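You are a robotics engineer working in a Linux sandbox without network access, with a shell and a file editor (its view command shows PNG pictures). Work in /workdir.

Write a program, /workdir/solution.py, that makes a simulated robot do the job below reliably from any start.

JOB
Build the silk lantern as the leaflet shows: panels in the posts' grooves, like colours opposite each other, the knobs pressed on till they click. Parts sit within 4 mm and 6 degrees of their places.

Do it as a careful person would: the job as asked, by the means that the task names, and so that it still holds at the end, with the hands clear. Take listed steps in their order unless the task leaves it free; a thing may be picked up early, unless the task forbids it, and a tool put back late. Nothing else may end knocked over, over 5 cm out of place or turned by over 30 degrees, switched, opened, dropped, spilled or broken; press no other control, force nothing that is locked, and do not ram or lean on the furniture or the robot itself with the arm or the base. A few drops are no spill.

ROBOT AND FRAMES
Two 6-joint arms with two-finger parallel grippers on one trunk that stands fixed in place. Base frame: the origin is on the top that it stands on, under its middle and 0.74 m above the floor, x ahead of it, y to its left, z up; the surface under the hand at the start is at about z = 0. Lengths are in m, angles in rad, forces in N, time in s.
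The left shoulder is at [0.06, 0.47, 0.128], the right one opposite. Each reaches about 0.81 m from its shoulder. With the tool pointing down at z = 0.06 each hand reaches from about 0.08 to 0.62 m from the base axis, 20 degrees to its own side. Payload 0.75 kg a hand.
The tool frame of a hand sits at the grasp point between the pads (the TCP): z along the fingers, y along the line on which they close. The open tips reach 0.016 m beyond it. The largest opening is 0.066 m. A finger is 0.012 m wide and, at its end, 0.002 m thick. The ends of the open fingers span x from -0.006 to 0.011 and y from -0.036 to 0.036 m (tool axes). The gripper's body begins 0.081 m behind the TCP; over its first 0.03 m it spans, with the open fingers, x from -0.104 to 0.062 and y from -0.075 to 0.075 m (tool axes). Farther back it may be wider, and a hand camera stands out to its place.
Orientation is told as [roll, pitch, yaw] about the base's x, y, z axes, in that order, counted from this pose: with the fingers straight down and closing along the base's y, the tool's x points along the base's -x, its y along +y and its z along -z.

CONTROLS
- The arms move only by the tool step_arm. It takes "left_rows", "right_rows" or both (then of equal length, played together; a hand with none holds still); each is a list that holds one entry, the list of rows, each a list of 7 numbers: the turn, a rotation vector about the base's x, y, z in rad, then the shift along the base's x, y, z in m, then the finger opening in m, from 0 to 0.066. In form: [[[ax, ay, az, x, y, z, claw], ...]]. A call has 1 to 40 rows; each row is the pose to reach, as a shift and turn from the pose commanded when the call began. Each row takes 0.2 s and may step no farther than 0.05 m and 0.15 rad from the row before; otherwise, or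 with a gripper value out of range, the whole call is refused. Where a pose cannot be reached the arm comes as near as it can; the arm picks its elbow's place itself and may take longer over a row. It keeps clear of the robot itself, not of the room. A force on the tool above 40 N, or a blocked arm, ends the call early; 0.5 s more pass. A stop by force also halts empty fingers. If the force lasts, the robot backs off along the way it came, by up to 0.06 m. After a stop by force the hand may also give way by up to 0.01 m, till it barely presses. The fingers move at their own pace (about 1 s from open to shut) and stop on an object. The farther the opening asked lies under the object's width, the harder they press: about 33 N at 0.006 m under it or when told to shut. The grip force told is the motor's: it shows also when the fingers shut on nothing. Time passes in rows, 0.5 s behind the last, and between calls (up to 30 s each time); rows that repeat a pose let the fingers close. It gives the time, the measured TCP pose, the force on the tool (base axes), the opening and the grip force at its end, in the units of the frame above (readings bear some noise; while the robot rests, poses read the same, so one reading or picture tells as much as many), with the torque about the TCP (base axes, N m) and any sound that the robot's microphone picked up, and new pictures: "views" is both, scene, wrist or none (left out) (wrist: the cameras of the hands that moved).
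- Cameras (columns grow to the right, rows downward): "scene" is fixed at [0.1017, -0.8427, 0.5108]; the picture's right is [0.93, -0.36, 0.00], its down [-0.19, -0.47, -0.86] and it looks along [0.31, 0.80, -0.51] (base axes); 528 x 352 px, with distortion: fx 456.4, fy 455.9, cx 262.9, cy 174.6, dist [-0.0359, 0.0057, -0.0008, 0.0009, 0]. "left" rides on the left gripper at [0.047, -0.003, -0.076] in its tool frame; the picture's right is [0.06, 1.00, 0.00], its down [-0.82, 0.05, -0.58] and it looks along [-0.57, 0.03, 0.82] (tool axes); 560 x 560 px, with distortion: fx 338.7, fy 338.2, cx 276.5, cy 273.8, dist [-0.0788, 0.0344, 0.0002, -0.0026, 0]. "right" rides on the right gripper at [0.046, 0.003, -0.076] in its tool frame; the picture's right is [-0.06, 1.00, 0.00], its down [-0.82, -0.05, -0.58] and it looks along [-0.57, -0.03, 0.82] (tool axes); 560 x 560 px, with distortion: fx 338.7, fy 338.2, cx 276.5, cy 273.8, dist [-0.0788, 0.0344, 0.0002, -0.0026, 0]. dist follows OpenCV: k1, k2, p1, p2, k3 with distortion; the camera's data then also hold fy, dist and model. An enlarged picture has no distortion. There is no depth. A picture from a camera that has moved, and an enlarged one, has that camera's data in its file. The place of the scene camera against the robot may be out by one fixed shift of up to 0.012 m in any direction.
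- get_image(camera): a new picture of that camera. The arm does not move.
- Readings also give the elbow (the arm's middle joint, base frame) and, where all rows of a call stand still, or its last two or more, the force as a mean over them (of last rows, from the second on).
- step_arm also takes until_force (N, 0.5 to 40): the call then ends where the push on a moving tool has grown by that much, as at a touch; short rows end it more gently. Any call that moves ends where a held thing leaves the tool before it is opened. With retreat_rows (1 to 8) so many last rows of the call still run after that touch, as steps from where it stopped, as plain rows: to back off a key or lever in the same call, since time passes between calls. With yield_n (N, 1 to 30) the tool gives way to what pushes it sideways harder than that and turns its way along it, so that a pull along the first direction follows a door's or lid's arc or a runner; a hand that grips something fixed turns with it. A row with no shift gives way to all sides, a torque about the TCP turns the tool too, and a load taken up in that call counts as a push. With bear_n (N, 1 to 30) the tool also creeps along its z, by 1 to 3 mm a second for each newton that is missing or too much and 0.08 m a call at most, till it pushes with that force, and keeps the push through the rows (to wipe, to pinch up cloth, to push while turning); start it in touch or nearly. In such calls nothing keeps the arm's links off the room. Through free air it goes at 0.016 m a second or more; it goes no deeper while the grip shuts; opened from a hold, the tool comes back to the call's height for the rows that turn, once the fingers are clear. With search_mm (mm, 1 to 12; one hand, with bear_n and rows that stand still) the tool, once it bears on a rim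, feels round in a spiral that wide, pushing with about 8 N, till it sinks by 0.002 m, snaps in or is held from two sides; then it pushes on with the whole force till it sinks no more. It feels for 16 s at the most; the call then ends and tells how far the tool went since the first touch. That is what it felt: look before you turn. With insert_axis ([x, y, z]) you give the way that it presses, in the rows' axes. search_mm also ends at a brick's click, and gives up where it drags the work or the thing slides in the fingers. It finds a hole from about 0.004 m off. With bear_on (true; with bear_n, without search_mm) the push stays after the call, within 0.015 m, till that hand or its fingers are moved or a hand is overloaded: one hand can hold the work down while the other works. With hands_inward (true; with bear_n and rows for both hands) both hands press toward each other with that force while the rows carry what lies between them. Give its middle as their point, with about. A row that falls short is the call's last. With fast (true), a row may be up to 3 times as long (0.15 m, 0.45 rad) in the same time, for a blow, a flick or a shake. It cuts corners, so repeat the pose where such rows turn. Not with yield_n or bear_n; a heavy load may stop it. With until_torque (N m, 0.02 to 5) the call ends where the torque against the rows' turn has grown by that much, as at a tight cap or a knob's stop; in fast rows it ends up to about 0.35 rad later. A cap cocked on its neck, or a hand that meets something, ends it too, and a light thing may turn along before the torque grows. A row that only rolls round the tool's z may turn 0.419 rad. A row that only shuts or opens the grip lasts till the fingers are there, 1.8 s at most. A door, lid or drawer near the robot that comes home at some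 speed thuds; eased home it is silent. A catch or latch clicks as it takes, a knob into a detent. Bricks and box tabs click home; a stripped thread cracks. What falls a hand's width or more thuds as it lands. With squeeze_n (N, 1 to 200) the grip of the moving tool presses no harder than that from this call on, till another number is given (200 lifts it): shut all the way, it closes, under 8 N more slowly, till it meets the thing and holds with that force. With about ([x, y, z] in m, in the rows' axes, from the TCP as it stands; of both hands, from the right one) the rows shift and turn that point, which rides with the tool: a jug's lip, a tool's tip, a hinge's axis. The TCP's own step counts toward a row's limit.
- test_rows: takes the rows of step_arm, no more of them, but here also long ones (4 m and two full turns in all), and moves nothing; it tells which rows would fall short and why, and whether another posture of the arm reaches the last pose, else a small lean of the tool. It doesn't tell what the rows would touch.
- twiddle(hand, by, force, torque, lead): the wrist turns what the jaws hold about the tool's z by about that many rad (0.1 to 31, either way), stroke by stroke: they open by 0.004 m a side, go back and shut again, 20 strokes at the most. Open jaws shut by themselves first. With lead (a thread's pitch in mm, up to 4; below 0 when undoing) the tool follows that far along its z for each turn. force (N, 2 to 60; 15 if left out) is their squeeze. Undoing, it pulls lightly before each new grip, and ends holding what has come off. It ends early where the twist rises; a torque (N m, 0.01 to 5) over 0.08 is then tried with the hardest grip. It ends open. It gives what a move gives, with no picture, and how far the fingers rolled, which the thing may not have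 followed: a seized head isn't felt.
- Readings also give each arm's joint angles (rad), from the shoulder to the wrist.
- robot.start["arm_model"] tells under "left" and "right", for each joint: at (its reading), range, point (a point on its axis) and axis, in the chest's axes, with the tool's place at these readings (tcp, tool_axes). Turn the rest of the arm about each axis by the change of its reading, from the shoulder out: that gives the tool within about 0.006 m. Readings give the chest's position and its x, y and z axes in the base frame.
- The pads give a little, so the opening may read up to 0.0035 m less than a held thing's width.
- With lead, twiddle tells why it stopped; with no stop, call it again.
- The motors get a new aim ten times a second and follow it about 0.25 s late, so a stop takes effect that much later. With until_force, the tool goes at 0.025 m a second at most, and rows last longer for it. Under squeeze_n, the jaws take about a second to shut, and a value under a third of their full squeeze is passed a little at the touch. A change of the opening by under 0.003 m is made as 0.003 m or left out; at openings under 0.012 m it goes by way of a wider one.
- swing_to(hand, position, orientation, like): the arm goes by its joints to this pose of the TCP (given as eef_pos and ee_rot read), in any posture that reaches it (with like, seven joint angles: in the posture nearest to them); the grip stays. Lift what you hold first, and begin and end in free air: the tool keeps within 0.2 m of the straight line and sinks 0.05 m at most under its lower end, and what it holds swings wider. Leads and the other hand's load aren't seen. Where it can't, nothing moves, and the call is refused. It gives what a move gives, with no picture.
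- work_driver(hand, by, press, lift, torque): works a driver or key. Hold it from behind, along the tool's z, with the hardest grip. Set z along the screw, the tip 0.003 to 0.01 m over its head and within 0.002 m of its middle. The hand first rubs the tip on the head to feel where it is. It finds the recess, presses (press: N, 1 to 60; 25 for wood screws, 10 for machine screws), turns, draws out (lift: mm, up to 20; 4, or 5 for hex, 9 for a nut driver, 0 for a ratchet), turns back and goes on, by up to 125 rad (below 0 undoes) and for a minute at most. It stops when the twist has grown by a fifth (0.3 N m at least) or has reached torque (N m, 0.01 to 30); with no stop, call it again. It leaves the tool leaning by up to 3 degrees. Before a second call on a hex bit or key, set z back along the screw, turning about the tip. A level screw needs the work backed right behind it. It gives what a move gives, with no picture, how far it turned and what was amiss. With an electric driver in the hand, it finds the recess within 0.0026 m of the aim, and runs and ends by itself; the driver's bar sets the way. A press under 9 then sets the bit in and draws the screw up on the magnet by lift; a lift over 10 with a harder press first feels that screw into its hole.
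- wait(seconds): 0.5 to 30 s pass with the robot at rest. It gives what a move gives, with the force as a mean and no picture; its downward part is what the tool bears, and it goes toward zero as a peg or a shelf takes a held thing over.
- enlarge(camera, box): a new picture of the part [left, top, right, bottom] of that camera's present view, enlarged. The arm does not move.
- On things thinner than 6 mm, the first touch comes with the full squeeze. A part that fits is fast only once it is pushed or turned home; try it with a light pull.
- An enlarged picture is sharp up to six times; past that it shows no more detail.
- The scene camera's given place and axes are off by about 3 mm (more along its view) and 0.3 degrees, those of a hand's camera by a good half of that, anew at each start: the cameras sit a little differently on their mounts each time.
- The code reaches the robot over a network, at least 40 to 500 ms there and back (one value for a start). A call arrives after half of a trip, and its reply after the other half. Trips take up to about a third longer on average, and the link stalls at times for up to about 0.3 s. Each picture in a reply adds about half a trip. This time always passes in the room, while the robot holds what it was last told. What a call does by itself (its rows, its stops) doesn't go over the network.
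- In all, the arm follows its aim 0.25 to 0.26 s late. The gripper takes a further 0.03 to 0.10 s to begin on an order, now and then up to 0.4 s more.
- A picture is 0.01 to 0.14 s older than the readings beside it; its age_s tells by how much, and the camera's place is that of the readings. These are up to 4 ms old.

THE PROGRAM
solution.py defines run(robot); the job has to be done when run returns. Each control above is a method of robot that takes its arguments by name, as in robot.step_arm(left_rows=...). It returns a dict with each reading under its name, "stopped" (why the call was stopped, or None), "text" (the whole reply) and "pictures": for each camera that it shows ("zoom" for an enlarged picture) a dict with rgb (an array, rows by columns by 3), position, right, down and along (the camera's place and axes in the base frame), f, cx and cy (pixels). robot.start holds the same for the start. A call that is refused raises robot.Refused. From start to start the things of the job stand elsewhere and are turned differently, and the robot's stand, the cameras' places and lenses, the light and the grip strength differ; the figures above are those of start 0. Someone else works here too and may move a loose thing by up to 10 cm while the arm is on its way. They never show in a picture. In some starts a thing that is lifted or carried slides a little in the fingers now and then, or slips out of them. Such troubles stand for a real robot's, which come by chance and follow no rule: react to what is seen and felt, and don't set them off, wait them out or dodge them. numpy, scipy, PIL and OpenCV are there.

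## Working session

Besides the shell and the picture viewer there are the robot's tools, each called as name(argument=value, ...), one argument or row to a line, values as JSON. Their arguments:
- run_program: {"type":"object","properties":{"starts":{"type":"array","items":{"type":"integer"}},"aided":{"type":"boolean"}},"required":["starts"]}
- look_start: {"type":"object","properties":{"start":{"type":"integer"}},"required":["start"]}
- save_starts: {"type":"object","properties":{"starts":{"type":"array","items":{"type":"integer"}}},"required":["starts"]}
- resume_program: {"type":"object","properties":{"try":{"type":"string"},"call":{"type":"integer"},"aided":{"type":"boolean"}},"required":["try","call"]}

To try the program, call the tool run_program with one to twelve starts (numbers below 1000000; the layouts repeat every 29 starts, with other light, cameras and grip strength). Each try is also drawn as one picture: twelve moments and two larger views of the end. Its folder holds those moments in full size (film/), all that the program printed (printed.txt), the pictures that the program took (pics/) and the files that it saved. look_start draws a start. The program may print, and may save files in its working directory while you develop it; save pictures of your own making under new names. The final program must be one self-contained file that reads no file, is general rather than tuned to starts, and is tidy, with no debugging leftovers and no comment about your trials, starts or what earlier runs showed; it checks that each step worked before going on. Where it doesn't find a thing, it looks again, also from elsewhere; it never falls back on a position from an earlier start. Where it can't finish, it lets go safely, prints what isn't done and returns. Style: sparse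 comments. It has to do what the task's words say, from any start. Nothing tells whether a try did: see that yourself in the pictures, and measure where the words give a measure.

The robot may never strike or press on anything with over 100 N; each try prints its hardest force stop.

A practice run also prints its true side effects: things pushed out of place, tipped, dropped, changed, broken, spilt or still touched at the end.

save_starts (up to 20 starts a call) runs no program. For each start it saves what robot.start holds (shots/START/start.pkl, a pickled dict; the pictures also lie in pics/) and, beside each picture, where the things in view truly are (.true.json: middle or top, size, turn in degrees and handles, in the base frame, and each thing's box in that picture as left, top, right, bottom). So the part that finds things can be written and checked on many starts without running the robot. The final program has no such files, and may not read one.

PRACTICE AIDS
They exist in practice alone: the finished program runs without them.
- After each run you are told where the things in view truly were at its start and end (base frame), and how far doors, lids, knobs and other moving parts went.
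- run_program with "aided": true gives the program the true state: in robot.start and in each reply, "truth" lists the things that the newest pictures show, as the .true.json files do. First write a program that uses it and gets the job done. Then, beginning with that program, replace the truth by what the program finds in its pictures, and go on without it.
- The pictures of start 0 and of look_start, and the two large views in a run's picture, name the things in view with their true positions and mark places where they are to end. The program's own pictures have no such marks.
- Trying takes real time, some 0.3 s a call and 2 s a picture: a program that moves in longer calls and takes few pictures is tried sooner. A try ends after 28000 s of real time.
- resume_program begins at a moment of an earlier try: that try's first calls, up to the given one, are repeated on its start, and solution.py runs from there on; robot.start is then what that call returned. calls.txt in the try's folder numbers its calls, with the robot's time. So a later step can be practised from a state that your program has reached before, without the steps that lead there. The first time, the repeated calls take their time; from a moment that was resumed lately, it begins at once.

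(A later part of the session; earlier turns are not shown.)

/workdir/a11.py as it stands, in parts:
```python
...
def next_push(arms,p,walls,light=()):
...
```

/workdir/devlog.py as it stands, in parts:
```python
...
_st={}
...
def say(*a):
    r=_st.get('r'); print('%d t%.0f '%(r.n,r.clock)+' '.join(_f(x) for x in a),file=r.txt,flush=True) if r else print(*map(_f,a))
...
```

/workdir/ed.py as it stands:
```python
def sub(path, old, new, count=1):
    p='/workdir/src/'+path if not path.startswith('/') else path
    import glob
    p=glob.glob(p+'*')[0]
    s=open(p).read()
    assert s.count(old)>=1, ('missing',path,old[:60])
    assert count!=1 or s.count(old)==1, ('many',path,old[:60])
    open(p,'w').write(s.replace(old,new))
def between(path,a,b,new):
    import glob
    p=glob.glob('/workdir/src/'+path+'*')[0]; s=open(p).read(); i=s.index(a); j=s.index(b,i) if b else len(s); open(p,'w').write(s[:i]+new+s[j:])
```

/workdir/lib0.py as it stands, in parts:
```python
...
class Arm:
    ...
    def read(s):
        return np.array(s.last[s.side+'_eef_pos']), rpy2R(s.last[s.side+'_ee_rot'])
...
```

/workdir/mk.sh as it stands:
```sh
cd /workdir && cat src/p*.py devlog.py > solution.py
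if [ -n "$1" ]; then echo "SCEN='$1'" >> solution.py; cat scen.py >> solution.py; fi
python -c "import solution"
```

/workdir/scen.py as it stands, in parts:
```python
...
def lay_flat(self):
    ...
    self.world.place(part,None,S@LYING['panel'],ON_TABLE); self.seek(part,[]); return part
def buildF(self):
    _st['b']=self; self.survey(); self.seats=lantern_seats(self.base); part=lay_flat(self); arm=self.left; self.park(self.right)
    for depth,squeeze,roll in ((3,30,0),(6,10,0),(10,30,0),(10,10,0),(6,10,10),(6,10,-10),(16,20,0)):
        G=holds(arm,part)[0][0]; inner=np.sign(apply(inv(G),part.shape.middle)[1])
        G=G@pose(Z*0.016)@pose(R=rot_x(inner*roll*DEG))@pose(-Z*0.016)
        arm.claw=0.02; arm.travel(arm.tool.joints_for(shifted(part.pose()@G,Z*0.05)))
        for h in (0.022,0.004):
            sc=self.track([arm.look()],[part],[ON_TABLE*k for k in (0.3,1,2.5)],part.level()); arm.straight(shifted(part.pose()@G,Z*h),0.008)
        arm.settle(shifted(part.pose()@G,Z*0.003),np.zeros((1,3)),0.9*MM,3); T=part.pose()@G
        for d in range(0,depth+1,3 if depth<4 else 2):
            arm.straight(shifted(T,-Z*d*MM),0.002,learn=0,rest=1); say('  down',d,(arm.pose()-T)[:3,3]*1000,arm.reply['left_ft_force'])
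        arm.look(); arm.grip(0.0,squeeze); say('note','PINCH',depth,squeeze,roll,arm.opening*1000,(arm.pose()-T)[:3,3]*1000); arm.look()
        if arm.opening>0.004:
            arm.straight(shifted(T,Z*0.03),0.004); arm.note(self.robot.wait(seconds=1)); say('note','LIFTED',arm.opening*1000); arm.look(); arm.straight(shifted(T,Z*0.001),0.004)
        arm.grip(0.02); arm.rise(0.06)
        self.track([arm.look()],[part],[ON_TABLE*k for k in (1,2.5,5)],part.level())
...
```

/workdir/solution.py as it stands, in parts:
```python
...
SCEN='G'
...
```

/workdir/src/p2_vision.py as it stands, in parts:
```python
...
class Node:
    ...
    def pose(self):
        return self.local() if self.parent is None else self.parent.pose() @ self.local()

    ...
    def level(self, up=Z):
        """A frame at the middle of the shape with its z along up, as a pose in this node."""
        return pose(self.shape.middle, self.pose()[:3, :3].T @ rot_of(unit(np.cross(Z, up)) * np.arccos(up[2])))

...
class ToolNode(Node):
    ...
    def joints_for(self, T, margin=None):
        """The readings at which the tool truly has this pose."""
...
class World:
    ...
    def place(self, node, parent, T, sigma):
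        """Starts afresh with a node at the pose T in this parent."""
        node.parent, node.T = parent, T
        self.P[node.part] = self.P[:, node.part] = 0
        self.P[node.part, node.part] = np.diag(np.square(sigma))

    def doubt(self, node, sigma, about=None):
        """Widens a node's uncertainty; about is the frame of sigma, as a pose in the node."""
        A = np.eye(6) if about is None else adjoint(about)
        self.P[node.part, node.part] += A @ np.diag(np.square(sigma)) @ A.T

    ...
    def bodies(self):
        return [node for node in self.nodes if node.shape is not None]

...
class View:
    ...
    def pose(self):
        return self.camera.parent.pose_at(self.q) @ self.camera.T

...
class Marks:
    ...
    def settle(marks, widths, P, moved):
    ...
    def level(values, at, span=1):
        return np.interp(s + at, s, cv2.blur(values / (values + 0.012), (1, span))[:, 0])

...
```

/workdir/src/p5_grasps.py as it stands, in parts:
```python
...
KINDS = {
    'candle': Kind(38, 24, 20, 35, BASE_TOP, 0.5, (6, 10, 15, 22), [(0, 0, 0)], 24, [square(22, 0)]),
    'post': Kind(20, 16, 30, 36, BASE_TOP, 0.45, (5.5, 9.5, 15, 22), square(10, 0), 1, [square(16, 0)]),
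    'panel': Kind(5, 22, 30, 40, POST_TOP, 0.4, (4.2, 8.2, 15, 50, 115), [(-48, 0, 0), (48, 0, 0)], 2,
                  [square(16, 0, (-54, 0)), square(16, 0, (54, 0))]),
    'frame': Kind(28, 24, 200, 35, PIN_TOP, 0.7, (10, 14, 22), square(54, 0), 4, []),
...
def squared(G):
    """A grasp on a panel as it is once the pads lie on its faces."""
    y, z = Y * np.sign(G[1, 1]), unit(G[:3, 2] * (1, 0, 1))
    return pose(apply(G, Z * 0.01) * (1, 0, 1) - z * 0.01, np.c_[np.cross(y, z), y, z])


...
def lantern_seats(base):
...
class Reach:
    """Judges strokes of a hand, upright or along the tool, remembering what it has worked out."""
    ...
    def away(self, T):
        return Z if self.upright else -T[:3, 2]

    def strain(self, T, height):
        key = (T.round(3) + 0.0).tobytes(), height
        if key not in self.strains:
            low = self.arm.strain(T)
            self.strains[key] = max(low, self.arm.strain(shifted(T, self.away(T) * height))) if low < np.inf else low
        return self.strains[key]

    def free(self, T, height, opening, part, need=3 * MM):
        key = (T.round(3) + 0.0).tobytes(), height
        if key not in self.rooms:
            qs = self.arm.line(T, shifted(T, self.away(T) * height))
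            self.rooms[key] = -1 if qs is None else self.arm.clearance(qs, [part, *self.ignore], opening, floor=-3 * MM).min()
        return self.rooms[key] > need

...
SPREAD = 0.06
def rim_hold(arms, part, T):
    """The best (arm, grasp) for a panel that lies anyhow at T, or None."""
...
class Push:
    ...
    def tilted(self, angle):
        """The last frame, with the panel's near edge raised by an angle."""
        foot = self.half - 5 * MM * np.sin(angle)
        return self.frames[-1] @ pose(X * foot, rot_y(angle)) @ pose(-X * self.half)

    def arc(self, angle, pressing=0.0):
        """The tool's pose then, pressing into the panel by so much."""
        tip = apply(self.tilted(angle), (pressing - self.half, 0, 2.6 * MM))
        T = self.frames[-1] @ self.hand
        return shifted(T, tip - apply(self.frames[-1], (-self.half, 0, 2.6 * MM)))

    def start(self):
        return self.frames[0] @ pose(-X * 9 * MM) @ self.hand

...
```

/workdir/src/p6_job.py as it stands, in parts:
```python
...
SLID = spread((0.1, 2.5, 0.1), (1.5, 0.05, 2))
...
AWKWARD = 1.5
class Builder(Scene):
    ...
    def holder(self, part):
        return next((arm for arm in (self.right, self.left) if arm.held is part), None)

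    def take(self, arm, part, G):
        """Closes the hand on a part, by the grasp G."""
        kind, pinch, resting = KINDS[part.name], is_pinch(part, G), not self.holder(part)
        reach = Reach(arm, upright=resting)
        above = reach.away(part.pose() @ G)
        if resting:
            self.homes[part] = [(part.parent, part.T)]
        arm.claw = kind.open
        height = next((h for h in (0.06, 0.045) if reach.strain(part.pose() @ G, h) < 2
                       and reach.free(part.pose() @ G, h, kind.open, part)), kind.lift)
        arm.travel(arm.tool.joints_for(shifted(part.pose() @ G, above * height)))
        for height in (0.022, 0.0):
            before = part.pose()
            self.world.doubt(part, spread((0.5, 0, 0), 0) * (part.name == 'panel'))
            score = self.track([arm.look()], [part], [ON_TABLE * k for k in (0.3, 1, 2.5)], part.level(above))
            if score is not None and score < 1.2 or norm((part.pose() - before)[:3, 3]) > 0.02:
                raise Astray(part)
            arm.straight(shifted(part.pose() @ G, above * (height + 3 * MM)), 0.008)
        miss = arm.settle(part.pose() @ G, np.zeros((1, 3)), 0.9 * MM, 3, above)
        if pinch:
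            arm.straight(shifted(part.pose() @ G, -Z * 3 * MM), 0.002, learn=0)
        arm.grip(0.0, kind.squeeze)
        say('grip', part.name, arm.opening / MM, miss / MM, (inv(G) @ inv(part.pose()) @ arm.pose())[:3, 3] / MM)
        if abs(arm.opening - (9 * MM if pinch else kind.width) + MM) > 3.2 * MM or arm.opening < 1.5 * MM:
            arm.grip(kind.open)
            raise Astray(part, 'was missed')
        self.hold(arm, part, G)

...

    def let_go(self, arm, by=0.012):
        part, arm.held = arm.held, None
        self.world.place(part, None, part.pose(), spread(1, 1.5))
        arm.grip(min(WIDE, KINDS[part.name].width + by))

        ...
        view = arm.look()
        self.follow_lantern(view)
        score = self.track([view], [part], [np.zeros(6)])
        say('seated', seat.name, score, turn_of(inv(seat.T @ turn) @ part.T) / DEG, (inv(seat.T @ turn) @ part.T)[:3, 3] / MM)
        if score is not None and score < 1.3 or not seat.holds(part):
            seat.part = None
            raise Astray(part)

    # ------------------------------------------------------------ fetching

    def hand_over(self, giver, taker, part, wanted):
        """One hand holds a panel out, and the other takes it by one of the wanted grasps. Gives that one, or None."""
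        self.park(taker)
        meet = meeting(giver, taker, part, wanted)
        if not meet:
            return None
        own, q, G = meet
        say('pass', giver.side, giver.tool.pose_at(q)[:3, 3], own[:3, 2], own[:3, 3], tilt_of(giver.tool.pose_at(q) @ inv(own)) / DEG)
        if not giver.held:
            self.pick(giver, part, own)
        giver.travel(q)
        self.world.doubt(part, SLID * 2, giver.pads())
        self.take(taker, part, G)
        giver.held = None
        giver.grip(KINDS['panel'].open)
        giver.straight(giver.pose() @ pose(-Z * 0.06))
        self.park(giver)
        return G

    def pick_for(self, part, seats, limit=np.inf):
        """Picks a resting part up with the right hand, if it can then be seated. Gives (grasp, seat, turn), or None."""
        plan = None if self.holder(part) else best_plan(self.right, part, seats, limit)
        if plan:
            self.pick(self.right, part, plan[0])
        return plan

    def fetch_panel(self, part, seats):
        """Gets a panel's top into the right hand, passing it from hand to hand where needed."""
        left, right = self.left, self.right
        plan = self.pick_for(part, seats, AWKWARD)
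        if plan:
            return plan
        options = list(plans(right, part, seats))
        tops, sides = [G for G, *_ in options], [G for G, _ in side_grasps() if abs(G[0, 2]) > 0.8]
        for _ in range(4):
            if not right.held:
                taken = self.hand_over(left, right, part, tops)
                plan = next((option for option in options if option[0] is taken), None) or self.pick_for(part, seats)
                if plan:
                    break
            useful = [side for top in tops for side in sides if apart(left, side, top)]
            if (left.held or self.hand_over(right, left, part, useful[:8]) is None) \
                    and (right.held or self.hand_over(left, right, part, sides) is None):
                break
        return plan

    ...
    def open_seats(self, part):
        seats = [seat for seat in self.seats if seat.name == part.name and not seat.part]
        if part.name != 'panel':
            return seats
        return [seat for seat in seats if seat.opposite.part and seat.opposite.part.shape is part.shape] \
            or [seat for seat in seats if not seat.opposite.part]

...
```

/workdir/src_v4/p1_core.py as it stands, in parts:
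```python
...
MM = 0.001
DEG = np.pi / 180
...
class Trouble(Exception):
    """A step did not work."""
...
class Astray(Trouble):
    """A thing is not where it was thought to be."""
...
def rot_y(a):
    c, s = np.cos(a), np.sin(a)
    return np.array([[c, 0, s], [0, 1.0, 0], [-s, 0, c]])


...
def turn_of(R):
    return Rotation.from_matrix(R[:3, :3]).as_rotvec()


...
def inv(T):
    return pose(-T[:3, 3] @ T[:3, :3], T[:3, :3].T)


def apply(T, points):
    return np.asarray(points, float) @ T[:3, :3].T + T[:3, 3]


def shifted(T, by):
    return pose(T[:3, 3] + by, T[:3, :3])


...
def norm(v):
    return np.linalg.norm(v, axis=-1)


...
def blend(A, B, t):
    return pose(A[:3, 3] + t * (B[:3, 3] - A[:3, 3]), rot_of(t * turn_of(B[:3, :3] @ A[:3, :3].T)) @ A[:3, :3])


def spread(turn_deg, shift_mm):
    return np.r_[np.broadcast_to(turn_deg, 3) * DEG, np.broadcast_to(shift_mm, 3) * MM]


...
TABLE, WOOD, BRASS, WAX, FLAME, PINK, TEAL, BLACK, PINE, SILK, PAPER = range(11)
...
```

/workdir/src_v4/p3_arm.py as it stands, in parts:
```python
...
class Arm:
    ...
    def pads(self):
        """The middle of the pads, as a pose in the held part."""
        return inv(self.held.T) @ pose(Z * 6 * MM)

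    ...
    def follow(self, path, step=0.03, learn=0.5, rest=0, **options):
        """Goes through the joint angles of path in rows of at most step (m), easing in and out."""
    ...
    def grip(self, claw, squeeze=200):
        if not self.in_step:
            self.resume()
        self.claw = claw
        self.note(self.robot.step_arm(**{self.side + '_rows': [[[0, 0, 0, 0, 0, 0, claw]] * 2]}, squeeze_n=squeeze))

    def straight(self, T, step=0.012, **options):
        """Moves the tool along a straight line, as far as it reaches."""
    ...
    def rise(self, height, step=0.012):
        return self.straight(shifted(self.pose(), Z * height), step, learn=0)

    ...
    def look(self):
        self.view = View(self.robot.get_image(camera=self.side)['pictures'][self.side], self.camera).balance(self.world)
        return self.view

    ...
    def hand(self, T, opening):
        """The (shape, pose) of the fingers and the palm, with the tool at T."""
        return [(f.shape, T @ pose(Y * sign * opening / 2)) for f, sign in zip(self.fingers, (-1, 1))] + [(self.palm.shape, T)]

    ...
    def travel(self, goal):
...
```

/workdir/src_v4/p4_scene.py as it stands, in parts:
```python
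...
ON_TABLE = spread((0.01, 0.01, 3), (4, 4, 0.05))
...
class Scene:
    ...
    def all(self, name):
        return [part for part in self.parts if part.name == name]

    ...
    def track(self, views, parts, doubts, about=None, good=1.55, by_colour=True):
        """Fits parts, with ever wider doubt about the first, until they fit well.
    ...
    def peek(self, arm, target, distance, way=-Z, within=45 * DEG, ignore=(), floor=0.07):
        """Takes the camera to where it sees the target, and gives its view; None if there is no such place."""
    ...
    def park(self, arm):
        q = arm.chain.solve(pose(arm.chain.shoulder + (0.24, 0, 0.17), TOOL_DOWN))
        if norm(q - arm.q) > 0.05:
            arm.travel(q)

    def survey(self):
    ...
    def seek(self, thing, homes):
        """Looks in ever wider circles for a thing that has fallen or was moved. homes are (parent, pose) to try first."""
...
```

```bash
cd /workdir && python - <<'E'
from ed import *
between('p6','    def take(self, arm, part, G):','    def let_go(','''    def take(self, arm, part, G, upright=True):
        """Closes the hand on a part by the grasp G, coming from above or else along the fingers."""
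        kind, reach = KINDS[part.name], Reach(arm, upright=upright)
        above = reach.away(part.pose() @ G)
        if not self.holder(part):
            self.homes[part] = [(part.parent, part.T)]
        arm.claw = kind.open
        height = next((h for h in (0.06, 0.045) if reach.strain(part.pose() @ G, h) < 2
                       and reach.free(part.pose() @ G, h, kind.open, part)), kind.lift)
        arm.travel(arm.tool.joints_for(shifted(part.pose() @ G, above * height)))
        for height in (0.022, 0.0):
            before = part.pose()
            self.world.doubt(part, spread((0.5, 0, 0), 0) * (part.name == 'panel'))
            score = self.track([arm.look()], [part], [ON_TABLE * k for k in (0.3, 1, 2.5)], part.level(above))
            if score is not None and score < 1.2 or norm((part.pose() - before)[:3, 3]) > 0.02:
                raise Astray(part)
            arm.straight(shifted(part.pose() @ G, above * (height + 3 * MM)), 0.008)
        miss = arm.settle(part.pose() @ G, np.zeros((1, 3)), 0.9 * MM, 3, above)
        arm.grip(0.0, kind.squeeze)
        say('grip', part.name, arm.opening / MM, miss / MM, (inv(G) @ inv(part.pose()) @ arm.pose())[:3, 3] / MM)
        askew = 0.02 * norm(G[::2, 1]) * (part.name == 'panel')
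        if not max(1.5 * MM, kind.width - 4.2 * MM) < arm.opening < kind.width + 2.2 * MM + askew:
            arm.grip(kind.open)
            raise Astray(part, 'was missed')
        self.hold(arm, part, G)

    def hold(self, arm, part, G):
        """Takes a part to be where the closed pads put it."""
        off = inv(arm.pose()) @ part.pose() @ G
        G = squared(G) if part.name == 'panel' else G
        self.world.place(part, arm.tool, pose(off[:3, 3] * (1, 0, 1), rot_y(turn_of(off)[1])) @ inv(G), np.zeros(6))
        self.world.doubt(part, spread((1.5 if part.name in ('knob', 'candle') else 0.3, 1, 0.3), (0.8, 0.3, 0.8)), G)
        arm.held = part
        self.G = G  # dev

    def pick(self, arm, part, G):
        kind, in_lantern = KINDS[part.name], part.parent is self.base
        self.take(arm, part, G)
        arm.rise(max(kind.lift, (kind.entry + 0.03 - part.pose()[2, 3]) * in_lantern), 0.006)

''')
sub('p6',"""        self.world.doubt(part, SLID * 2, giver.pads())
        self.take(taker, part, G)
""","""        self.world.doubt(part, SLID * 2, giver.pads())
        if self.setbacks:
            self.face(taker, giver, part)
        self.take(taker, part, G, False)
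""")
sub('p6','''    def hand_over(self,''','''    def face(self, arm, giver, part):
        """Measures a panel in the other hand by a look at its face."""
        middle, way = apply(part.pose(), part.shape.middle), part.pose()[:3, 1]
        view = self.peek(arm, middle, 0.25, way * np.sign(way @ (middle - arm.chain.shoulder - 0.3 * Z)), 60 * DEG, [part])
        if view:
            self.track([view], [part], [SLID * k for k in (1, 3, 6)], giver.pads(), 1.65)

    def hand_over(self,''')
sub('p6','''        plan = self.pick_for(part, seats, AWKWARD)
        if plan:
            return plan
        options''','''        if not self.holder(part) and not part.parent:
            self.rescue(part)
        plan = self.pick_for(part, seats, AWKWARD)
        if plan:
            return plan
        options''')
sub('p6','''    # ------------------------------------------------------------ fetching
''','''    # ------------------------------------------------------------ fallen things

    def push(self, part, push):
        """Slides a flat panel along and, where the stroke ends at a wall, stands it up there."""
        arm, inside = push.arm, inv(push.frames[0]) @ part.pose()
        arm.claw = SPREAD
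        arm.travel(arm.tool.joints_for(shifted(push.start(), Z * 0.04)))
        self.track([arm.look()], [part], [ON_TABLE * k for k in (0.3, 1)], part.level())
        push.frames[0] = part.pose() @ inv(inside)
        arm.straight(shifted(push.start(), Z * 5 * MM), 0.008)
        arm.straight(shifted(push.start(), -Z * 1.5 * MM), 0.002, learn=0)
        frames = [blend(A, B, t) for A, B in zip(push.frames, push.frames[1:]) for t in np.linspace(0, 1, 6)]
        tools = [shifted(F @ push.hand, -Z * 1.5 * MM) for F in frames]
        arm.follow([arm.tool.joints_for(T) for T in tools], 0.005, learn=0)
        end = push.frames[-1]
        if push.wall:
            arm.follow([arm.tool.joints_for(push.arc(a * DEG, (5 + a / 10) * MM)) for a in (0, 0, *range(0, 71, 3))], 0.01, learn=0)
            tip = apply(inv(end) @ arm.pose() @ inv(push.hand), (-push.half, 0, 2.6 * MM))
            angle = np.arcsin(min(1, tip[2] / push.half / 2))
            push.frames[-1] = end @ pose((tip - apply(inv(end) @ push.tilted(angle), (-push.half, 0, 2.6 * MM))) * (1, 1, 0))
            self.world.place(part, None, push.tilted(angle) @ inside, spread(3, 2))
            score = self.track([arm.look()], [part], [np.zeros(6), spread(5, 4)])
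            say('note', 'raised', score, angle / DEG, (push.frames[-1] - end)[:2, 3] / MM, (part.pose() - push.tilted(angle) @ inside)[:3, 3] / MM)
            arm.follow([arm.tool.joints_for(push.arc(a * DEG, 5 * MM)) for a in range(int(angle / DEG), 94, 2)], 0.01, learn=0, rest=1)
            arm.look()  # dev
            end = push.tilted(np.pi / 2)
            arm.rise(0.008, 0.002)
        else:
            arm.straight(end @ pose(-X * 6 * MM) @ push.hand, 0.004, learn=0)
        arm.rise(0.05, 0.008)
        self.world.place(part, None, end @ inside, ON_TABLE)

    def rescue(self, part):
        """Gets a fallen panel into either hand. A flat one is first pushed to a wall and stood up against it."""
        arms = self.left, self.right
        walls = [body for body in self.world.bodies() if body is self.base or body.shape.stuff[0] == PINE]
        for _ in range(8):
            for arm in arms:
                self.park(arm)
            hold = rim_hold(arms, part, part.pose())
            if hold:
                arm, G = hold
                say('note', 'rim', arm.side, G[:3, 3] / MM, G[:3, 2])
                self.take(arm, part, G, False)
                arm.rise(max(0.06, 0.04 - apply(part.pose(), part.shape.cloud)[:, 2].min()), 0.006)
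                return
            push = next_push(arms, part, walls) or next_push(arms, part, walls, self.all('knob') + self.all('frame'))
            if not push:
                break
            say('note', 'push', push.arm.side, push.wall and push.wall.name, push.frames[0][:2, 3] / MM, push.frames[-1][:2, 3] / MM)
            self.push(part, push)
            self.seek(part, [(None, part.T)])
        raise Trouble('cannot get hold of the fallen panel')

    # ------------------------------------------------------------ fetching
''')
s=open('scen.py').read()
i=s.index('def buildF(self):')
s=s[:i]+'''def buildF(self):
    _st['b']=self; self.survey(); self.seats=lantern_seats(self.base); part=lay_flat(self); self.setbacks=1
    plan=self.fetch_panel(part,self.open_seats(part)); say('note','GOT'); self.right.look()
if SCEN=='F': Builder.build=buildF
'''
open('scen.py','w').write(s)
E
./mk.sh F
```

```text
(no output)
```

run_program(
  starts=[65,66,67],
)

```text
start 65: the program ran to its end; ended at 419 s after 129 calls; force stops 0; side effects: none; picture: runs/033_start65/film.png
truly, at the start (base frame, m): lantern base middle [0.249, -0.291, 0.015], turned 82.0 degrees; battery candle middle [0.391, -0.129, 0.033], turned 103.0 degrees; grooved post middle [0.444, -0.38, 0.088], turned -91.0 degrees; grooved post middle [0.443, -0.44, 0.088], turned -1.0 degrees; grooved post middle [0.503, -0.441, 0.088], turned -91.0 degrees; grooved post middle [0.504, -0.381, 0.088], turned 179.0 degrees; pink silk panel middle [0.482, 0.071, 0.065], turned -5.0 degrees; teal silk panel middle [0.478, 0.03, 0.065], turned -5.0 degrees; pink silk panel middle [0.47, -0.066, 0.065], turned -5.0 degrees; teal silk panel middle [0.474, -0.016, 0.065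], turned -5.0 degrees; lantern frame middle [0.155, -0.06, 0.006], turned -122.0 degrees; brass knob middle [0.448, -0.303, 0.013], turned -1.0 degrees; brass knob middle [0.403, -0.288, 0.013], turned -35.0 degrees; poppy stem middle [0.5, 0.357, 0.075], turned -90.0 degrees; stepped block middle [0.365, 0.55, 0.027], turned -90.0 degrees; small yellow petal cup middle [0.48, 0.45, 0.014], turned -65.0 degrees
truly, at the end (base frame, m): lantern base middle [0.249, -0.291, 0.015], turned 82.0 degrees; battery candle middle [0.391, -0.129, 0.033], turned 103.0 degrees; grooved post middle [0.444, -0.38, 0.088], turned -91.0 degrees; grooved post middle [0.443, -0.44, 0.088], turned -1.0 degrees; grooved post middle [0.503, -0.441, 0.088], turned -91.0 degrees; grooved post middle [0.504, -0.381, 0.088], turned 179.0 degrees; pink silk panel middle [0.369, -0.002, 0.002], turned -5.0 degrees; teal silk panel middle [0.478, 0.032, 0.065], turned -5.0 degrees; pink silk panel middle [0.47, -0.066, 0.065], turned -5.0 degrees; teal silk panel middle [0.474, -0.015, 0.065], turned -5.0 degrees; lantern frame middle [0.155, -0.06, 0.006], turned -122.0 degrees; brass knob middle [0.203, -0.478, 0.013], turned -84.0 degrees; brass knob middle [0.468, -0.243, 0.013], turned -51.0 degrees; brass knob middle [0.448, -0.303, 0.013], turned -1.0 degrees; brass knob middle [0.403, -0.288, 0.013], turned -35.0 degrees; leaf collar middle [0.26, 0.435, 0.011], turned -60.0 degrees
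Stopped: cannot get hold of the fallen panel. Not in place: candle, post, post, post, post, panel, panel, panel, panel, frame, knob, knob, knob, knob.

start 66: the program ran to its end; ended at 160 s after 58 calls; force stops 0; side effects: none; picture: runs/033_start66/film.png
truly, at the start (base frame, m): lantern base middle [0.23, -0.304, 0.015], turned -111.0 degrees; battery candle middle [0.355, -0.447, 0.033], turned 81.0 degrees; grooved post middle [0.436, -0.405, 0.088], turned -74.0 degrees; grooved post middle [0.452, -0.463, 0.088], turned 16.0 degrees; grooved post middle [0.51, -0.447, 0.088], turned -74.0 degrees; grooved post middle [0.494, -0.389, 0.088], turned -164.0 degrees; pink silk panel middle [0.434, 0.019, 0.065], turned -9.0 degrees; teal silk panel middle [0.427, -0.021, 0.065], turned -9.0 degrees; pink silk panel middle [0.412, -0.117, 0.065], turned -9.0 degrees; teal silk panel middle [0.42, -0.067, 0.065], turned -9.0 degrees; lantern frame middle [0.172, -0.032, 0.006], turned 136.0 degrees; brass knob middle [0.289, -0.475, 0.013], turned -85.0 degrees; brass knob middle [0.415, -0.326, 0.013], turned -168.0 degrees; brass knob middle [0.313, -0.55, 0.013], turned -47.0 degrees; brass knob middle [0.502, -0.224, 0.013], turned 85.0 degrees; panel holder middle [0.423, -0.046, 0.014], turned -99.0 degrees
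truly, at the end (base frame, m): lantern base middle [0.23, -0.304, 0.015], turned -111.0 degrees; battery candle middle [0.355, -0.447, 0.033], turned 81.0 degrees; grooved post middle [0.436, -0.405, 0.088], turned -74.0 degrees; grooved post middle [0.452, -0.463, 0.088], turned 16.0 degrees; grooved post middle [0.51, -0.447, 0.088], turned -74.0 degrees; grooved post middle [0.494, -0.389, 0.088], turned -164.0 degrees; pink silk panel middle [0.326, 0.16, 0.002], turned -27.0 degrees; teal silk panel middle [0.427, -0.021, 0.065], turned -9.0 degrees; pink silk panel middle [0.412, -0.117, 0.065], turned -9.0 degrees; teal silk panel middle [0.42, -0.067, 0.065], turned -9.0 degrees; lantern frame middle [0.172, -0.032, 0.006], turned 136.0 degrees; brass knob middle [0.289, -0.475, 0.013], turned -85.0 degrees; brass knob middle [0.415, -0.326, 0.013], turned -168.0 degrees; brass knob middle [0.313, -0.55, 0.013], turned -47.0 degrees; brass knob middle [0.502, -0.224, 0.013], turned 85.0 degrees; leaf collar middle [0.26, 0.435, 0.011], turned -60.0 degrees
Stopped: cannot get hold of the fallen panel. Not in place: candle, post, post, post, post, panel, panel, panel, panel, frame, knob, knob, knob, knob.

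start 67: the program ran to its end; ended at 742 s after 247 calls; force stops 0; side effects: none; picture: runs/033_start67/film.png
truly, at the start (base frame, m): lantern base middle [0.327, -0.226, 0.015], turned -101.0 degrees; battery candle middle [0.486, -0.328, 0.033], turned 179.0 degrees; grooved post middle [0.365, -0.381, 0.088], turned -97.0 degrees; grooved post middle [0.358, -0.44, 0.088], turned -7.0 degrees; grooved post middle [0.417, -0.448, 0.088], turned -97.0 degrees; grooved post middle [0.424, -0.388, 0.088], turned 173.0 degrees; pink silk panel middle [0.387, 0.127, 0.065], turned 24.0 degrees; teal silk panel middle [0.404, 0.089, 0.065], turned 24.0 degrees; pink silk panel middle [0.443, 0.001, 0.065], turned 24.0 degrees; teal silk panel middle [0.423, 0.047, 0.065], turned 24.0 degrees; lantern frame middle [0.138, -0.138, 0.006], turned -76.0 degrees; brass knob middle [0.194, -0.336, 0.013], turned 60.0 degrees; brass knob middle [0.358, -0.505, 0.013], turned -171.0 degrees; brass knob middle [0.245, -0.424, 0.013], turned 41.0 degrees; brass knob middle [0.241, -0.372, 0.013], turned 42.0 degrees; poppy stem middle [0.5, 0.357, 0.075], turned -90.0 degrees
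truly, at the end (base frame, m): lantern base middle [0.327, -0.226, 0.015], turned -101.0 degrees; battery candle middle [0.486, -0.328, 0.033], turned 179.0 degrees; grooved post middle [0.365, -0.381, 0.088], turned -97.0 degrees; grooved post middle [0.358, -0.44, 0.088], turned -7.0 degrees; grooved post middle [0.417, -0.448, 0.088], turned -97.0 degrees; grooved post middle [0.424, -0.388, 0.088], turned 173.0 degrees; pink silk panel middle [0.34, -0.04, 0.002], turned -65.0 degrees; teal silk panel middle [0.406, 0.091, 0.065], turned 25.0 degrees; pink silk panel middle [0.447, 0.003, 0.065], turned 25.0 degrees; teal silk panel middle [0.425, 0.049, 0.065], turned 25.0 degrees; lantern frame middle [0.045, -0.164, 0.006], turned -83.0 degrees; brass knob middle [0.194, -0.336, 0.013], turned 60.0 degrees; brass knob middle [0.358, -0.505, 0.013], turned -171.0 degrees; brass knob middle [0.245, -0.424, 0.013], turned 41.0 degrees; brass knob middle [0.241, -0.372, 0.013], turned 42.0 degrees; leaf collar middle [0.26, 0.435, 0.011], turned -60.0 degrees
Stopped: cannot get hold of the fallen panel. Not in place: candle, post, post, post, post, panel, panel, panel, panel, frame, knob, knob, knob, knob.
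```

```bash
cd /workdir && ls && wc -l src/*.py && cat mk.sh && cat scen.py && ls runs | tail -12
```

```text
a1.py
a10.py
a11.py
a2.py
a3.py
a4.py
a4.txt
a5.py
a6.py
a7.py
a8.py
a9.py
c1.py
c2.py
c3.py
cal0.py
cap.py
cases
d1.py
d2.py
d3.py
d4.py
dev.py
devlog.py
e1.py
e2.py
e3.py
e4.py
e5.py
e6.py
e7.py
ed.py
exp1.py
f1.py
f2.py
kin0.py
lib0.py
mem.py
mk.sh
mont.py
o2.py
ov.py
pat
pat.py
pics
pv.py
rp.py
rr.py
runs
scen.py
shots
sl.sh
slips.py
sm.py
snap.py
snaps
solution.py
src
src_v1
src_v2
src_v3
src_v4
st.sh
start0
t1.py
t2.py
truth.py
v
x1.py
x2.py
   370 src/p1_core.py
   659 src/p2_vision.py
   333 src/p3_arm.py
   305 src/p4_scene.py
   357 src/p5_grasps.py
   585 src/p6_job.py
  2609 total
cd /workdir && cat src/p*.py devlog.py > solution.py
if [ -n "$1" ]; then echo "SCEN='$1'" >> solution.py; cat scen.py >> solution.py; fi
python -c "import solution"


# ---- dev scenario: lets go of parts in mid carry
_R=np.random.default_rng(); _drop={}
_send=Arm.send
def send(self,commands,**o):
    p=self.held
    if p is not None and _drop.get(p.name,0)>0 and not any(a.held is p for a in (_st['b'].left,_st['b'].right) if a is not self):
        _drop[p.name]-=1
        if _drop[p.name]==0:
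            commands=self.spaced(commands); k=_R.integers(1,len(commands)+1)
            _send(self,commands[:k],**o); say('note','DROP',p.name,self.side,p.pose()[:3,3]*1000)
            for c in (min(.066,self.opening+.008),0.): self.note(self.robot.step_arm(**{self.side+'_rows':[[[0,0,0,0,0,0,c]]*3]}))
            self.check_grip(); return _send(self,commands[k:],**o) if k<len(commands) else True
    return _send(self,commands,**o)
Arm.send=send
def build(self):
    _st['b']=self; self.survey(); self.seats=lantern_seats(self.base)
    if SCEN=='A':
        pan=min((s for s in self.seats if s.name=='panel'),key=lambda s:(self.base.pose()@s.T)[0,3]); self.seats=[self.seats[0],*pan.posts,pan]
        _drop.update(candle=2,post=2,panel=2); seq=(('candle',1),('post',2),('panel',1))
    if SCEN=='P':
        pan=min((s for s in self.seats if s.name=='panel'),key=lambda s:(self.base.pose()@s.T)[0,3]); self.seats=[*pan.posts,pan]
        _drop.update(panel=2); seq=(('post',2),('panel',1))
    if SCEN=='B':
        self.persist(self.make_room); _drop.update(frame=2,knob=2); seq=(('post',4),('frame',1),('knob',1))
    for name,total in seq:
        for count in range(1,total+1):
            try: self.persist(self.install,name,count)
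            except Trouble as e:
                say('note','FAILED',name,e); self.lost=[]
                if name!='candle': raise
Builder.build=build
def lay_flat(self):
    L=self.left; part=max(self.all('panel'),key=lambda p:p.pose()[1,3])
    disc=cv2.circle(np.zeros((61,61),np.float32),(30,30),30,1,-1)
    spots=[T for s,T in Plan(self.views,(0.08,-0.2),(0.42,0.24)).search([(TABLE,0.0,disc/disc.sum())],count=8,apart=0.03)]
    own=grasp((-27,0,109.5),0 if part.pose()[0,0]>0 else np.pi,-15,11); self.pick(L,part,own)
    best=[]
    for S in spots[:5]:
        for yaw,tip in itertools.product(np.arange(0,360,15)*DEG,(15,25,35)):
            H=S@pose(R=rot_z(yaw))@pose((0,0.055,0.008),rot_x(tip*DEG)); st=L.strain(H@own)
            if st<6 and L.clearance([L.tool.joints_for(H@own)],floor=-0.01)[0]>0.008: best.append((st+(S is not spots[0]),H,S@pose(R=rot_z(yaw))))
    _,H,S=min(best,key=lambda b:b[0]); L.travel(L.tool.joints_for(H@own)); self.let_go(L); L.straight(L.pose()@pose(-Z*0.03)); L.rise(0.08)
    self.world.place(part,None,S@LYING['panel'],ON_TABLE); self.seek(part,[]); return part
def buildF(self):
    _st['b']=self; self.survey(); self.seats=lantern_seats(self.base); part=lay_flat(self); self.setbacks=1
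    plan=self.fetch_panel(part,self.open_seats(part)); say('note','GOT'); self.right.look()
if SCEN=='F': Builder.build=buildF
029_start65
029_start66
029_start70
030_start65
030_start66
031_start65
031_start66
032_start65
032_start66
033_start65
033_start66
033_start67
```

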